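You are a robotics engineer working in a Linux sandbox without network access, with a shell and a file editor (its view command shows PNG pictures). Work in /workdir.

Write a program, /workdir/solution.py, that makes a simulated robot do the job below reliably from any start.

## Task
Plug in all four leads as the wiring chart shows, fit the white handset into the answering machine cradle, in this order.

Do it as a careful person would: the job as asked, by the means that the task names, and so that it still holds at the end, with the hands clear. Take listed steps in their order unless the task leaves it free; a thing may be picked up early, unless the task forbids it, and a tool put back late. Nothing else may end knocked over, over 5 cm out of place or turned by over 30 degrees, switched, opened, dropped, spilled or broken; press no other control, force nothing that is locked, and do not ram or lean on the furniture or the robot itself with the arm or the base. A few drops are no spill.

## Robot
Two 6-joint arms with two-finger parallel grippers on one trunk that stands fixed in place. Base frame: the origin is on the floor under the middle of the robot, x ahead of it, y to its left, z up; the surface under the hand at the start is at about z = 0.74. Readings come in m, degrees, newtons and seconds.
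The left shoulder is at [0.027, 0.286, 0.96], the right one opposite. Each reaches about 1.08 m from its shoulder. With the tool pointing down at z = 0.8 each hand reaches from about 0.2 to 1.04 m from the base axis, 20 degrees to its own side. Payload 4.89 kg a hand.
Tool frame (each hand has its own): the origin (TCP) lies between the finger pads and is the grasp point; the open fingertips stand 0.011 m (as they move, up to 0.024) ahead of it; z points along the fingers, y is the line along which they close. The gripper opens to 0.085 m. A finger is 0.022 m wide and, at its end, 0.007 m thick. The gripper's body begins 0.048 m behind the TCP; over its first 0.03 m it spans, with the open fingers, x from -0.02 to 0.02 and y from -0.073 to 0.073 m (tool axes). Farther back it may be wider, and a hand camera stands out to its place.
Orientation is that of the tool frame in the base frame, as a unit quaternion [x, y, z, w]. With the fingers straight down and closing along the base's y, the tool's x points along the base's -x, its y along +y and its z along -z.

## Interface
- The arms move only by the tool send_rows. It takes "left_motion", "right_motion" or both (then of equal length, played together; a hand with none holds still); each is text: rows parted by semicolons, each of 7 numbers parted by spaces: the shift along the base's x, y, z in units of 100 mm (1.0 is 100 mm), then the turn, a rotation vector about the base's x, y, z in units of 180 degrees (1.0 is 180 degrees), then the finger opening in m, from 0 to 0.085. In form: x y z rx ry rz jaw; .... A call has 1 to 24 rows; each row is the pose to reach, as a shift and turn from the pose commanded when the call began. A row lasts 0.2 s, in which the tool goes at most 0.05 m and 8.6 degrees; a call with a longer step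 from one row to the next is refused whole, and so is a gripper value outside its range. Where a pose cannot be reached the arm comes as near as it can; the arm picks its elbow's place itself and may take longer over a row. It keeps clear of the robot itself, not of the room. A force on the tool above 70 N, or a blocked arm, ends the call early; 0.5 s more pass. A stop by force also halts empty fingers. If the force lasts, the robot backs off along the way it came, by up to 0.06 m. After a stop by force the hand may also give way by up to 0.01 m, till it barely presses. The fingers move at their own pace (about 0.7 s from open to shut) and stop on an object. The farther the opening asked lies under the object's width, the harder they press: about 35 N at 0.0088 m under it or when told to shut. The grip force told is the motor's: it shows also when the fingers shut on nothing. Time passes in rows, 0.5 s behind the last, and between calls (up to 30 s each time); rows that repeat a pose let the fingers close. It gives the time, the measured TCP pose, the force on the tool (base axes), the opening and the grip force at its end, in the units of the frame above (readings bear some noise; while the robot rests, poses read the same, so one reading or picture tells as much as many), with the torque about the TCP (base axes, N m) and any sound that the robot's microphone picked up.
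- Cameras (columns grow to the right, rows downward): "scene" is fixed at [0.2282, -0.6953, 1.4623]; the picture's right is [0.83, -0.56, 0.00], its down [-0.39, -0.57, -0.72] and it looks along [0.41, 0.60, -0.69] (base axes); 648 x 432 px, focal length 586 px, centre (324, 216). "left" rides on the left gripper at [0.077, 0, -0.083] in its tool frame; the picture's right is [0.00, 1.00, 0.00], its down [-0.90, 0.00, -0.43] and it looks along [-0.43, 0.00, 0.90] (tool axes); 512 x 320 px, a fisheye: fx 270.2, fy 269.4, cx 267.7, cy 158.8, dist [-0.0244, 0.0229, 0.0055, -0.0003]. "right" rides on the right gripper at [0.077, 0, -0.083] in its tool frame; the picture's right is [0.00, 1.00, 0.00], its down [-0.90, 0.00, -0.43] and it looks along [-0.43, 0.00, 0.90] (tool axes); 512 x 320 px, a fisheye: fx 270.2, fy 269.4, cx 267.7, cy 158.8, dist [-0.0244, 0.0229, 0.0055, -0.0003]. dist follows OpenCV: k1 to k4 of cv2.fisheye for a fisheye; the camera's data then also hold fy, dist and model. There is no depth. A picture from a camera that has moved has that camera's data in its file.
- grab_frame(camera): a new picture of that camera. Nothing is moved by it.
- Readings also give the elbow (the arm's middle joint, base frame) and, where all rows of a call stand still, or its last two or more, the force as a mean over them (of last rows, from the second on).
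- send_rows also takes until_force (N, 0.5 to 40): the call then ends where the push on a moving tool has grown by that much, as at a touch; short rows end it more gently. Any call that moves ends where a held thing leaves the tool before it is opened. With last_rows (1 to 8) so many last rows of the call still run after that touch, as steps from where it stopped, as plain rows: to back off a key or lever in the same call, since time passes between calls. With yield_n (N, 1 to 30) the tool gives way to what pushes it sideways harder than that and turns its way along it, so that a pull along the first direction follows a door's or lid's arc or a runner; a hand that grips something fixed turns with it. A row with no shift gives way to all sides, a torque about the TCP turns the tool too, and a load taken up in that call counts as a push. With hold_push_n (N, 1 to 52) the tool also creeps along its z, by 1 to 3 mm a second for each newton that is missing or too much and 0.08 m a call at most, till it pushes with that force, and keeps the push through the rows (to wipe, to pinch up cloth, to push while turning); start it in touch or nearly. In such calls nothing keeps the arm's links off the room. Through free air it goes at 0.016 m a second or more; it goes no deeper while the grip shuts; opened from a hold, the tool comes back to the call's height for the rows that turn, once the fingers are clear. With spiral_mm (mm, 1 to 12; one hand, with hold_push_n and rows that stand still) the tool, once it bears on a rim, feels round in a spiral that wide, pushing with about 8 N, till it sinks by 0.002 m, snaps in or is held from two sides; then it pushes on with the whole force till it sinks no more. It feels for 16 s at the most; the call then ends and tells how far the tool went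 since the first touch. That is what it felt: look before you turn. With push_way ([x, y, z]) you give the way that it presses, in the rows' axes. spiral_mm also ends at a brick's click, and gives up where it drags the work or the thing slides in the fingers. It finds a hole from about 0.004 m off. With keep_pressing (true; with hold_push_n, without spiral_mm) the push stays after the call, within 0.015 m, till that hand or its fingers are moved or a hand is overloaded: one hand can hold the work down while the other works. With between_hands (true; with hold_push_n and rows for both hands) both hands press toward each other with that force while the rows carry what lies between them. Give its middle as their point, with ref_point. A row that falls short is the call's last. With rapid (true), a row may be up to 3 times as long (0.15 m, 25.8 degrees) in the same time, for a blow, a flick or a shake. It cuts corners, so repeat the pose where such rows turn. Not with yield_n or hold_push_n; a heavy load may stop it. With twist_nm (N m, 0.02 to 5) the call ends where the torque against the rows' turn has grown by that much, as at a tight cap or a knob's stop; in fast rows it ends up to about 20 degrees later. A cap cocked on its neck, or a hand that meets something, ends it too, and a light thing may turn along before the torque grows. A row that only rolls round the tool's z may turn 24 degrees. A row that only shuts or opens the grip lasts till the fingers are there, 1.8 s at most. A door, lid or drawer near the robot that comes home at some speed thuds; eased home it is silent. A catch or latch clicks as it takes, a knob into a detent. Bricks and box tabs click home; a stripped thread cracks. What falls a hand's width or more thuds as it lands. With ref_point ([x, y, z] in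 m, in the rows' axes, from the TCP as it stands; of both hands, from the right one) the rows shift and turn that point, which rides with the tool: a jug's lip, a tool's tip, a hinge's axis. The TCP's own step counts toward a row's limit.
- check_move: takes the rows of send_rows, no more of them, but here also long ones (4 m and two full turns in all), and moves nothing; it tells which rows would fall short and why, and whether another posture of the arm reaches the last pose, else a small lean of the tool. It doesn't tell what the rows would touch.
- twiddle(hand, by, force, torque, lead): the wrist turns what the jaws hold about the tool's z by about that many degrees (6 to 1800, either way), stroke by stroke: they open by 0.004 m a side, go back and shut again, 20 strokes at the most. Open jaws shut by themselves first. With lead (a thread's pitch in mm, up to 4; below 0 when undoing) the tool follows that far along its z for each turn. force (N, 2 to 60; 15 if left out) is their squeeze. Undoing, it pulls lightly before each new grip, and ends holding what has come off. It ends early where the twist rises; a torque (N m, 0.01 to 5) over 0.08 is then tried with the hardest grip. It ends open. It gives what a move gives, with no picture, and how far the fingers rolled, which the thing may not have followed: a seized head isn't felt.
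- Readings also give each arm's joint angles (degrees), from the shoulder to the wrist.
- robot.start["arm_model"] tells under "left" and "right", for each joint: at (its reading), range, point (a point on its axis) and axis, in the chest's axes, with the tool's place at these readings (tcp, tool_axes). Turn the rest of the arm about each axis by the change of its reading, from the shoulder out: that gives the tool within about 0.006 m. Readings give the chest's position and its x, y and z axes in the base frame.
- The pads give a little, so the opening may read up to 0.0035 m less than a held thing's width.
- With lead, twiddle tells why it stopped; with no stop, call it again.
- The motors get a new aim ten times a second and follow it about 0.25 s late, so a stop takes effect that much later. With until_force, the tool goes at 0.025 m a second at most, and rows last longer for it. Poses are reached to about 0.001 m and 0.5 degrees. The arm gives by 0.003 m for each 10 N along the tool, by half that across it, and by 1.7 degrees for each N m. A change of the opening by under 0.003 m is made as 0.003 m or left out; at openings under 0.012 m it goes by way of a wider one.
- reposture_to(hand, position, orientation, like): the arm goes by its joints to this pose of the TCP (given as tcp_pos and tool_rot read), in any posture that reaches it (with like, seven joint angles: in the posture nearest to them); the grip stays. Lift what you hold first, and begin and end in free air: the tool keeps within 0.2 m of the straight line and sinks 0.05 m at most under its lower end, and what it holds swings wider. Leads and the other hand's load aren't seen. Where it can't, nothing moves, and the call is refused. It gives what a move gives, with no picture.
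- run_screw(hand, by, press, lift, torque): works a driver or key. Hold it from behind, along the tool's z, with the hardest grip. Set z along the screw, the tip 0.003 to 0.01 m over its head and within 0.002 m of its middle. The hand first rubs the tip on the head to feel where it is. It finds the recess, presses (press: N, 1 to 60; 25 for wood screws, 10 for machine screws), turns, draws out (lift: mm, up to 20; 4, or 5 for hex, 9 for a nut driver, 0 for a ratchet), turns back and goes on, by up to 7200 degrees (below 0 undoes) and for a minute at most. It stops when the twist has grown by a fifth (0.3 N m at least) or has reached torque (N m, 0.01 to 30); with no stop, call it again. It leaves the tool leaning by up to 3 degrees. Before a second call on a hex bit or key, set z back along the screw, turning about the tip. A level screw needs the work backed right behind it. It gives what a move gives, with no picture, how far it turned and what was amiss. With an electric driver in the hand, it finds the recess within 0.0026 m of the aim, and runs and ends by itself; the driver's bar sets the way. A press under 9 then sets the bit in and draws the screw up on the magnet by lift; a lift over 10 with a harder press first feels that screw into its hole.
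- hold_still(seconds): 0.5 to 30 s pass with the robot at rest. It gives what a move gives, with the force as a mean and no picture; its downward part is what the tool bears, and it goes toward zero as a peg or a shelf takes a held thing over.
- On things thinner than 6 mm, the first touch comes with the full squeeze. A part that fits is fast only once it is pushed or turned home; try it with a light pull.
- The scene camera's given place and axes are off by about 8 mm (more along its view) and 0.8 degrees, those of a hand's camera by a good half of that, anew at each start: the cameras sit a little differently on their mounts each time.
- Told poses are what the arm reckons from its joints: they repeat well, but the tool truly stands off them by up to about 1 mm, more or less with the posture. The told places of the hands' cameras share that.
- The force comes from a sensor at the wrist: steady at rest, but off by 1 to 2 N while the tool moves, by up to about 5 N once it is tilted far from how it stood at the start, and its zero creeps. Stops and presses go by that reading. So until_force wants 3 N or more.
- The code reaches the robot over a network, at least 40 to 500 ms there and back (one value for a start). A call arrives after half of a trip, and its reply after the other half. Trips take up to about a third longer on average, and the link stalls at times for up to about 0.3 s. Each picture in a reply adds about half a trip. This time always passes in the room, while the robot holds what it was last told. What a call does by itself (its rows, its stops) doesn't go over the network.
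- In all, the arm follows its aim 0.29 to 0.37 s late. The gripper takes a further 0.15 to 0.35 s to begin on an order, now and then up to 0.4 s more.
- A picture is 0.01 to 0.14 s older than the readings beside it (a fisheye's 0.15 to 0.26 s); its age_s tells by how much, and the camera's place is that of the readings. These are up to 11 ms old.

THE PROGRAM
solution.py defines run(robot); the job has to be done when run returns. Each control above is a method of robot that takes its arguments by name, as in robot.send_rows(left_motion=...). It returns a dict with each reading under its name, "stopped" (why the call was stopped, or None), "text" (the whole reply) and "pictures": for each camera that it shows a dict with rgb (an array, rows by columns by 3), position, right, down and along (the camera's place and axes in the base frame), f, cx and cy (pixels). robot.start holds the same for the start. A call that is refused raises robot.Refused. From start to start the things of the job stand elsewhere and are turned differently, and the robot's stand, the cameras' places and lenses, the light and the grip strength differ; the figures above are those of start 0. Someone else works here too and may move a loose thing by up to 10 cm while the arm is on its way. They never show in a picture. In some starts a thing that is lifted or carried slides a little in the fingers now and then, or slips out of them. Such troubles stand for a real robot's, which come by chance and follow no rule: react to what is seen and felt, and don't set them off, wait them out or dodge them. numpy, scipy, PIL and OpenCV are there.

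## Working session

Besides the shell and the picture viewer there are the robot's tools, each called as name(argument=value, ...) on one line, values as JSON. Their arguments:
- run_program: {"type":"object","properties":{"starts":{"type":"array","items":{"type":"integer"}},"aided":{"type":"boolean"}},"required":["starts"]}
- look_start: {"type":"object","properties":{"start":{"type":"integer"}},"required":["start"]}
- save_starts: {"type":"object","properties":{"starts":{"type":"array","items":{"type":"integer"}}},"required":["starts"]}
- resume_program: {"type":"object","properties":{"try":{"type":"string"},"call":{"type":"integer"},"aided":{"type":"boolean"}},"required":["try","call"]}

Start 0 reads:
clock: 0.0
left_tcp_pos: [0.5352, 0.1672, 1.05]
left_tool_rot: [0.0, 1.0, 0.001, -0.001]
left_ft_force: [0.0, 0.0, 0.0]
left_ft_torque: [0.0, 0.0, 0.0]
left_finger_gap: 0.0852
left_grip_force: 0.1
left_joint angles: [13.6, 5.4, 0.0, 98.0, 103.3, 90.0, 13.7]
left_elbow: [0.0979, 0.4041, 1.3831]
right_tcp_pos: [0.6452, -0.2665, 1.0942]
right_tool_rot: [0.001, 1.0, 0.0, 0.0]
right_ft_force: [0.0, 0.0, 0.0]
right_ft_torque: [0.0, 0.0, 0.0]
right_finger_gap: 0.0852
right_grip_force: 0.0
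right_joint angles: [1.9, 13.5, 0.0, 81.9, 95.4, 90.0, 1.9]
right_elbow: [0.159, -0.41, 1.3729]
chest position: [-0.0001, 0.0001, 0.9601]
chest axes: [[1.0, -0.0002, 0.0], [0.0002, 1.0, 0.0], [0.0, 0.0, 1.0]]
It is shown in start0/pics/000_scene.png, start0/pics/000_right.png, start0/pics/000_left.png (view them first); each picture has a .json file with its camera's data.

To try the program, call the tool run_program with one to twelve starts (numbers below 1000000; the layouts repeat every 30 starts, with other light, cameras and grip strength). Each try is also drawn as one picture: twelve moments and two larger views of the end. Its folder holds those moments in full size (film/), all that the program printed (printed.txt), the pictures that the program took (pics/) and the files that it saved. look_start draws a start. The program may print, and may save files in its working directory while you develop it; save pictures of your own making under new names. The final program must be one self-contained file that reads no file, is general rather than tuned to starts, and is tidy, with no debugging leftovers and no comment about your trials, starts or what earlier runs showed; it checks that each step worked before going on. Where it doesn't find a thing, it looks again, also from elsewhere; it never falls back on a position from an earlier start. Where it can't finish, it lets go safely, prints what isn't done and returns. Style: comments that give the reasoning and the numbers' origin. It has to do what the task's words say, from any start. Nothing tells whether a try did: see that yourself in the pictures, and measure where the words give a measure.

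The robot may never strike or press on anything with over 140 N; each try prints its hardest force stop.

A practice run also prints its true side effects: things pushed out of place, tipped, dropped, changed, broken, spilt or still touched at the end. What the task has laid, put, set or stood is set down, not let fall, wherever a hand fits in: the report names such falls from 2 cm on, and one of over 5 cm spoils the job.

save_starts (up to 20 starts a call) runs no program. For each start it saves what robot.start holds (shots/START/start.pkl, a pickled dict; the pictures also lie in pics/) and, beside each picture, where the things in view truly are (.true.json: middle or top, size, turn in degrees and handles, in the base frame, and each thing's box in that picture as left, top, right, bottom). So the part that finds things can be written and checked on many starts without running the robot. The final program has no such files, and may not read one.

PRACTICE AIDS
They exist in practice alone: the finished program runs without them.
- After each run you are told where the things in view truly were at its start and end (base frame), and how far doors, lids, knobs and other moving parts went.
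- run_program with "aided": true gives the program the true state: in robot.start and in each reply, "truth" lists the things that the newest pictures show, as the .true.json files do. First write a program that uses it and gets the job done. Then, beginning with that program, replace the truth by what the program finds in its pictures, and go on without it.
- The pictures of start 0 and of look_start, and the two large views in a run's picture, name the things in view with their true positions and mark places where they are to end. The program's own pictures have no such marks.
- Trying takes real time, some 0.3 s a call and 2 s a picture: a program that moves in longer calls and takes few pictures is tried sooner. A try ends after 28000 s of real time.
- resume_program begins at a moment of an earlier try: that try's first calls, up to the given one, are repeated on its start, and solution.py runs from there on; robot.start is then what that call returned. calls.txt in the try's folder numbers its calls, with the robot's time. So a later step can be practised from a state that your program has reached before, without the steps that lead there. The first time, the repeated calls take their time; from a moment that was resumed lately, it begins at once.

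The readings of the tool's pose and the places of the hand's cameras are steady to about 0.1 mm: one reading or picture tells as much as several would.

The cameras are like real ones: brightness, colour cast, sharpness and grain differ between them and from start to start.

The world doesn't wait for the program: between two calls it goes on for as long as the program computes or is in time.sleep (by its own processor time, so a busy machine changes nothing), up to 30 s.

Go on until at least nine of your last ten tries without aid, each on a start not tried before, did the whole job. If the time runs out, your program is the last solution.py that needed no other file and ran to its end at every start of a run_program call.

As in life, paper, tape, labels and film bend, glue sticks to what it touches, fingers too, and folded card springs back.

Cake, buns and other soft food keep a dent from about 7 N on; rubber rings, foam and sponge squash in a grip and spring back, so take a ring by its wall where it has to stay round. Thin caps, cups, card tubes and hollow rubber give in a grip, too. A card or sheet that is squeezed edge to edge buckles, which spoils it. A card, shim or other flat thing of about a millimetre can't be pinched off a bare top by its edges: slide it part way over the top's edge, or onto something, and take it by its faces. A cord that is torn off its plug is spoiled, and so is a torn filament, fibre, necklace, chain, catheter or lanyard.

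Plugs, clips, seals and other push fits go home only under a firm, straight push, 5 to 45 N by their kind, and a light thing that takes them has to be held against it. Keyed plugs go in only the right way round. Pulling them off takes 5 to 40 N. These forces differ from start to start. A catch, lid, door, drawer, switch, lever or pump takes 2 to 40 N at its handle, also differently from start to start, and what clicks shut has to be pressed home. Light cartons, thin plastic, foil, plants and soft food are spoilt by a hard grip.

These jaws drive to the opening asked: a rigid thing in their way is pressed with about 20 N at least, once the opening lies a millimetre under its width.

```bash
cd /workdir; ls -laR . | head -50; cat start0/pics/*.json; nproc; free -g; python3 -c "import cv2, scipy, numpy; print(cv2.__version__, scipy.__version__, numpy.__version__)"
```

```text
.:
total 16
drwxr-xr-x  4 agent agent 4096 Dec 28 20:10 .
drwxr-xr-x 22 root  root  4096 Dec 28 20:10 ..
drwxr-xr-x  2 agent agent 4096 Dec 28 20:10 pics
drwxr-xr-x  3 agent agent 4096 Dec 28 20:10 start0

./pics:
total 8
drwxr-xr-x 2 agent agent 4096 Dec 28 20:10 .
drwxr-xr-x 4 agent agent 4096 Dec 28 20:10 ..

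./start0:
total 12
drwxr-xr-x 3 agent agent 4096 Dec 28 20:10 .
drwxr-xr-x 4 agent agent 4096 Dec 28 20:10 ..
drwxr-xr-x 2 agent agent 4096 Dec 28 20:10 pics

./start0/pics:
total 864
drwxr-xr-x 2 agent agent   4096 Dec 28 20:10 .
drwxr-xr-x 3 agent agent   4096 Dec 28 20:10 ..
-rw-r--r-- 1 agent agent    271 Jan  1  1970 000_left.json
-rw-r--r-- 1 agent agent 257191 Jan  1  1970 000_left.png
-rw-r--r-- 1 agent agent    273 Jan  1  1970 000_right.json
-rw-r--r-- 1 agent agent 216047 Jan  1  1970 000_right.png
-rw-r--r-- 1 agent agent    199 Jan  1  1970 000_scene.json
-rw-r--r-- 1 agent agent 387406 Jan  1  1970 000_scene.png
{"position": [0.4581, 0.1669, 1.1333], "right": [0.0002, 1.0, -0.001], "down": [0.9027, 0.0002, 0.4303], "along": [0.4303, -0.001, -0.9027], "f": 270.2, "cx": 267.7, "cy": 158.8, "fy": 269.4, "dist": [-0.0244, 0.0229, 0.0055, -0.0003], "model": "fisheye", "age_s": 0.231}{"position": [0.5676, -0.2666, 1.1771], "right": [0.0025, 1.0, -0.0012], "down": [0.902, -0.0018, 0.4316], "along": [0.4316, -0.0022, -0.902], "f": 270.2, "cx": 267.7, "cy": 158.8, "fy": 269.4, "dist": [-0.0244, 0.0229, 0.0055, -0.0003], "model": "fisheye", "age_s": 0.193}{"position": [0.2282, -0.6953, 1.4623], "right": [0.8259, -0.5639, 0.0], "down": [-0.3894, -0.5703, -0.7232], "along": [0.4078, 0.5973, -0.6906], "f": 586.3, "cx": 324.0, "cy": 216.0, "age_s": 0.037}2
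               total        used        free      shared  buff/cache   available
Mem:               3           0           3           0           0           3
Swap:              0           0           0
4.12.0 1.16.1 2.3.5
```

View /workdir/start0/pics/000_scene.png

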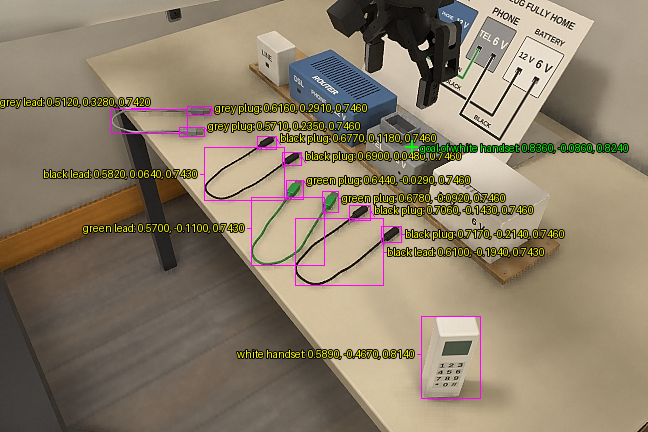

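View /workdir/start0/pics/000_right.png

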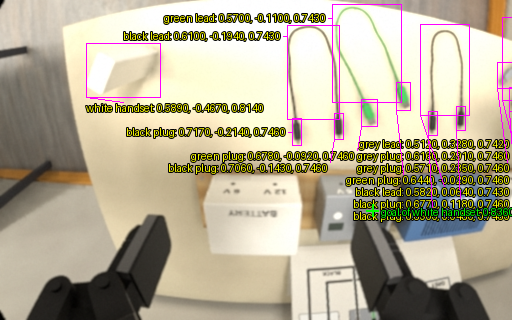

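View /workdir/start0/pics/000_left.png

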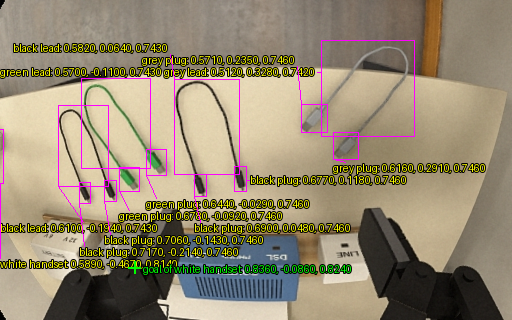

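save_starts(starts=[0,1,2,3,4,5,6,7,8,9,10,11,12,13,14,15,16,17,18,19])

```text
shots/0: start.pkl, pics/000_scene.true.json, pics/000_right.true.json, pics/000_left.true.json
shots/1: start.pkl, pics/000_scene.true.json, pics/000_right.true.json, pics/000_left.true.json
shots/2: start.pkl, pics/000_scene.true.json, pics/000_right.true.json, pics/000_left.true.json
shots/3: start.pkl, pics/000_scene.true.json, pics/000_right.true.json, pics/000_left.true.json
shots/4: start.pkl, pics/000_scene.true.json, pics/000_right.true.json, pics/000_left.true.json
shots/5: start.pkl, pics/000_scene.true.json, pics/000_right.true.json, pics/000_left.true.json
shots/6: start.pkl, pics/000_scene.true.json, pics/000_right.true.json, pics/000_left.true.json
shots/7: start.pkl, pics/000_scene.true.json, pics/000_right.true.json, pics/000_left.true.json
shots/8: start.pkl, pics/000_scene.true.json, pics/000_right.true.json, pics/000_left.true.json
shots/9: start.pkl, pics/000_scene.true.json, pics/000_right.true.json, pics/000_left.true.json
shots/10: start.pkl, pics/000_scene.true.json, pics/000_right.true.json, pics/000_left.true.json
shots/11: start.pkl, pics/000_scene.true.json, pics/000_right.true.json, pics/000_left.true.json
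shots/12: start.pkl, pics/000_scene.true.json, pics/000_right.true.json, pics/000_left.true.json
shots/13: start.pkl, pics/000_scene.true.json, pics/000_right.true.json, pics/000_left.true.json
shots/14: start.pkl, pics/000_scene.true.json, pics/000_right.true.json, pics/000_left.true.json
shots/15: start.pkl, pics/000_scene.true.json, pics/000_right.true.json, pics/000_left.true.json
shots/16: start.pkl, pics/000_scene.true.json, pics/000_right.true.json, pics/000_left.true.json
shots/17: start.pkl, pics/000_scene.true.json, pics/000_right.true.json, pics/000_left.true.json
shots/18: start.pkl, pics/000_scene.true.json, pics/000_right.true.json, pics/000_left.true.json
shots/19: start.pkl, pics/000_scene.true.json, pics/000_right.true.json, pics/000_left.true.json
```

save_starts(starts=[20,21,22,23,24,25,26,27,28,29])

```text
shots/20: start.pkl, pics/000_scene.true.json, pics/000_right.true.json, pics/000_left.true.json
shots/21: start.pkl, pics/000_scene.true.json, pics/000_right.true.json, pics/000_left.true.json
shots/22: start.pkl, pics/000_scene.true.json, pics/000_right.true.json, pics/000_left.true.json
shots/23: start.pkl, pics/000_scene.true.json, pics/000_right.true.json, pics/000_left.true.json
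shots/24: start.pkl, pics/000_scene.true.json, pics/000_right.true.json, pics/000_left.true.json
shots/25: start.pkl, pics/000_scene.true.json, pics/000_right.true.json, pics/000_left.true.json
shots/26: start.pkl, pics/000_scene.true.json, pics/000_right.true.json, pics/000_left.true.json
shots/27: start.pkl, pics/000_scene.true.json, pics/000_right.true.json, pics/000_left.true.json
shots/28: start.pkl, pics/000_scene.true.json, pics/000_right.true.json, pics/000_left.true.json
shots/29: start.pkl, pics/000_scene.true.json, pics/000_right.true.json, pics/000_left.true.json
```

```bash
cd /workdir; ls shots/0 shots/0/pics; cat shots/0/pics/000_scene.true.json; echo; python3 -c "
import pickle
d=pickle.load(open('shots/0/start.pkl','rb'))
for k,v in d.items():
    if k=='pictures':
        for c,p in v.items(): print(c,{kk:(vv if kk!='rgb' else vv.shape) for kk,vv in p.items()})
    else: print(k,':',v)
"
```

```text
shots/0:
pics
start.pkl

shots/0/pics:
000_left.json
000_left.png
000_left.true.json
000_right.json
000_right.png
000_right.true.json
000_scene.json
000_scene.png
000_scene.true.json
{"time_s": 0.0, "things": [{"name": "grey lead", "centre": [0.512, 0.328, 0.742], "corners": [[0.479, 0.385, 0.741], [0.455, 0.348, 0.74], [0.553, 0.249, 0.746], [0.598, 0.306, 0.746]], "top_z": 0.746, "box": [111, 109, 187, 133]}, {"name": "grey plug", "centre": [0.616, 0.291, 0.746], "size": [0.015, 0.012, 0.05], "yaw": -128.0, "tilt": 90, "foot_top_z": [0.74, 0.752], "box": [187, 106, 211, 115]}, {"name": "grey plug", "centre": [0.571, 0.235, 0.746], "size": [0.015, 0.012, 0.05], "yaw": -128.0, "tilt": 90, "foot_top_z": [0.74, 0.752], "box": [179, 127, 204, 136]}, {"name": "green lead", "centre": [0.57, -0.11, 0.743], "corners": [[0.504, -0.12, 0.742], [0.529, -0.155, 0.742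], [0.658, -0.103, 0.746], [0.623, -0.04, 0.746]], "top_z": 0.746, "box": [251, 197, 324, 265]}, {"name": "green plug", "centre": [0.644, -0.029, 0.746], "size": [0.015, 0.012, 0.05], "yaw": -61.0, "tilt": 90, "foot_top_z": [0.74, 0.752], "box": [286, 180, 303, 199]}, {"name": "green plug", "centre": [0.678, -0.092, 0.746], "size": [0.015, 0.012, 0.05], "yaw": -61.0, "tilt": 90, "foot_top_z": [0.74, 0.752], "box": [322, 191, 338, 212]}, {"name": "black lead", "centre": [0.582, 0.064, 0.743], "corners": [[0.52, 0.075, 0.742], [0.526, 0.03, 0.742], [0.669, 0.044, 0.746], [0.656, 0.114, 0.746]], "top_z": 0.746, "box": [204, 147, 284, 200]}, {"name": "black plug", "centre": [0.677, 0.118, 0.746], "size": [0.013, 0.013, 0.046], "yaw": -79.0, "tilt": 90, "foot_top_z": [0.74, 0.753], "box": [257, 136, 276, 149]}, {"name": "black plug", "centre": [0.69, 0.048, 0.746], "size": [0.013, 0.013, 0.046], "yaw": -80.0, "tilt": 90, "foot_top_z": [0.74, 0.753], "box": [282, 152, 301, 165]}, {"name": "black lead", "centre": [0.61, -0.194, 0.743], "corners": [[0.548, -0.18, 0.742], [0.553, -0.226, 0.742], [0.696, -0.218, 0.746], [0.685, -0.146, 0.746]], "top_z": 0.746, "box": [295, 218, 383, 285]}, {"name": "black plug", "centre": [0.706, -0.143, 0.746], "size": [0.013, 0.013, 0.046], "yaw": -82.0, "tilt": 90, "foot_top_z": [0.74, 0.753], "box": [349, 205, 370, 220]}, {"name": "black plug", "centre": [0.717, -0.214, 0.746], "size": [0.013, 0.013, 0.046], "yaw": -82.0, "tilt": 90, "foot_top_z": [0.74, 0.753], "box": [381, 226, 401, 242]}, {"name": "white handset", "centre": [0.589, -0.467, 0.814], "size": [0.048, 0.028, 0.148], "yaw": -33.0, "tilt": 0, "foot_top_z": [0.74, 0.888], "box": [421, 316, 480, 398]}, {"name": "answering machine cradle", "top": [0.836, -0.086, 0.824], "size": [0.051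, 0.031], "yaw": -90.0}]}
stopped : None
text : clock: 0.0
left_tcp_pos: [0.5352, 0.1672, 1.05]
left_tool_rot: [0.0, 1.0, 0.001, -0.001]
left_ft_force: [0.0, 0.0, 0.0]
left_ft_torque: [0.0, 0.0, 0.0]
left_finger_gap: 0.0852
left_grip_force: 0.1
left_joint angles: [13.6, 5.4, 0.0, 98.0, 103.3, 90.0, 13.7]
left_elbow: [0.0979, 0.4041, 1.3831]
right_tcp_pos: [0.6452, -0.2665, 1.0942]
right_tool_rot: [0.001, 1.0, 0.0, 0.0]
right_ft_force: [0.0, 0.0, 0.0]
right_ft_torque: [0.0, 0.0, 0.0]
right_finger_gap: 0.0852
right_grip_force: 0.0
right_joint angles: [1.9, 13.5, 0.0, 81.9, 95.4, 90.0, 1.9]
right_elbow: [0.159, -0.41, 1.3729]
chest position: [-0.0001, 0.0001, 0.9601]
chest axes: [[1.0, -0.0002, 0.0], [0.0002, 1.0, 0.0], [0.0, 0.0, 1.0]]
clock : 0.0
left_tcp_pos : [0.5352, 0.1672, 1.05]
left_tool_rot : [0.0, 1.0, 0.001, -0.001]
left_ft_force : [0.0, 0.0, 0.0]
left_ft_torque : [0.0, 0.0, 0.0]
left_finger_gap : 0.0852
left_grip_force : 0.1
left_joint angles : [13.6, 5.4, 0.0, 98.0, 103.3, 90.0, 13.7]
left_elbow : [0.0979, 0.4041, 1.3831]
right_tcp_pos : [0.6452, -0.2665, 1.0942]
right_tool_rot : [0.001, 1.0, 0.0, 0.0]
right_ft_force : [0.0, 0.0, 0.0]
right_ft_torque : [0.0, 0.0, 0.0]
right_finger_gap : 0.0852
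right_grip_force : 0.0
right_joint angles : [1.9, 13.5, 0.0, 81.9, 95.4, 90.0, 1.9]
right_elbow : [0.159, -0.41, 1.3729]
chest position : [-0.0001, 0.0001, 0.9601]
chest axes : [[1.0, -0.0002, 0.0], [0.0002, 1.0, 0.0], [0.0, 0.0, 1.0]]
scene {'position': array([ 0.2282, -0.6953,  1.4623]), 'right': array([ 0.8259, -0.5639,  0.    ]), 'down': array([-0.3894, -0.5703, -0.7232]), 'along': array([ 0.4078,  0.5973, -0.6906]), 'f': 586.3, 'cx': 324.0, 'cy': 216.0, 'age_s': 0.037, 'rgb': (432, 648, 3)}
right {'position': array([ 0.5676, -0.2666,  1.1771]), 'right': array([ 0.0025,  1.    , -0.0012]), 'down': array([ 0.902 , -0.0018,  0.4316]), 'along': array([ 0.4316, -0.0022, -0.902 ]), 'f': 270.2, 'cx': 267.7, 'cy': 158.8, 'fy': 269.4, 'dist': array([-0.0244,  0.0229,  0.0055, -0.0003]), 'model': 'fisheye', 'age_s': 0.193, 'rgb': (320, 512, 3)}
left {'position': array([0.4581, 0.1669, 1.1333]), 'right': array([ 2.e-04,  1.e+00, -1.e-03]), 'down': array([9.027e-01, 2.000e-04, 4.303e-01]), 'along': array([ 0.4303, -0.001 , -0.9027]), 'f': 270.2, 'cx': 267.7, 'cy': 158.8, 'fy': 269.4, 'dist': array([-0.0244,  0.0229,  0.0055, -0.0003]), 'model': 'fisheye', 'age_s': 0.231, 'rgb': (320, 512, 3)}
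arm_model : {'left': {'at': [13.61, 5.43, 0.0, 97.99, 103.35, 90.05, 13.67], 'range': [[-170.0, 170.0], [-95.0, 112.0], [0.0, 0.0], [2.0, 164.0], [-66.0, 273.0], [-170.0, 170.0], [-175.0, 175.0]], 'point': [[0.06, 0.42, 0.0], [0.0275, 0.2859, 0.0], [0.0275, 0.2859, 0.0], [0.0975, 0.4037, 0.4231], [0.4681, 0.314, 0.3321], [0.4382, 0.1906, 0.3321], [0.5353, 0.1672, 0.2319]], 'axis': [[0.0, 0.0, -1.0], [0.2353, 0.9719, 0.0], [0.0, 0.0, 0.0], [0.2353, 0.9719, 0.0], [-0.2353, -0.9719, 0.0], [0.9719, -0.2353, -0.0013], [0.0011, -0.0011, 1.0]], 'slides': [False, False, False, False, False, False, False], 'tcp': [0.5351, 0.1673, 0.0899], 'tool_axes': [[-1.0, -0.0011, 0.0011], [-0.0011, 1.0, 0.0011], [-0.0011, 0.0011, -1.0]]}, 'right': {'at': [1.88, 13.54, 0.0, 81.89, 95.45, 89.95, 1.94], 'range': [[-170.0, 170.0], [-95.0, 112.0], [0.0, 0.0], [2.0, 164.0], [-66.0, 273.0], [-170.0, 170.0], [-175.0, 175.0]], 'point': [[0.06, -0.42, 0.0], [0.0555, -0.2821, 0.0], [0.0555, -0.2821, 0.0], [0.1592, -0.4097, 0.4132], [0.5493, -0.3969, 0.3761], [0.5451, -0.27, 0.3761], [0.6451, -0.2666, 0.2761]], 'axis': [[0.0, 0.0, 1.0], [-0.0328, 0.9995, 0.0], [0.0, 0.0, 0.0], [-0.0328, 0.9995, 0.0], [0.0328, -0.9995, 0.0], [-0.9995, -0.0328, -0.0004], [0.0003, 0.0008, -1.0]], 'slides': [False, False, False, False, False, False, False], 'tcp': [0.6451, -0.2665, 0.1341], 'tool_axes': [[-1.0, 0.001, -0.0003], [0.001, 1.0, 0.0008], [0.0003, 0.0008, -1.0]]}}
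```

```bash
cd /workdir; mkdir -p dev view; cat > dev/montage.py <<'EOF'
import pickle, numpy as np, cv2, sys
def load(i): return pickle.load(open(f'/workdir/shots/{i}/start.pkl','rb'))
for grp in range(5):
    ims=[]
    for i in range(grp*6,grp*6+6):
        im=load(i)['pictures']['scene']['rgb'][:,:,::-1].copy()
        cv2.putText(im,str(i),(5,420),0,1,(0,255,255),2)
        ims.append(im)
    M=np.vstack([np.hstack(ims[k:k+2]) for k in (0,2,4)])
    cv2.imwrite(f'/workdir/view/scene{grp}.png',M)
EOF
python3 dev/montage.py
```

```text
(no output)
```

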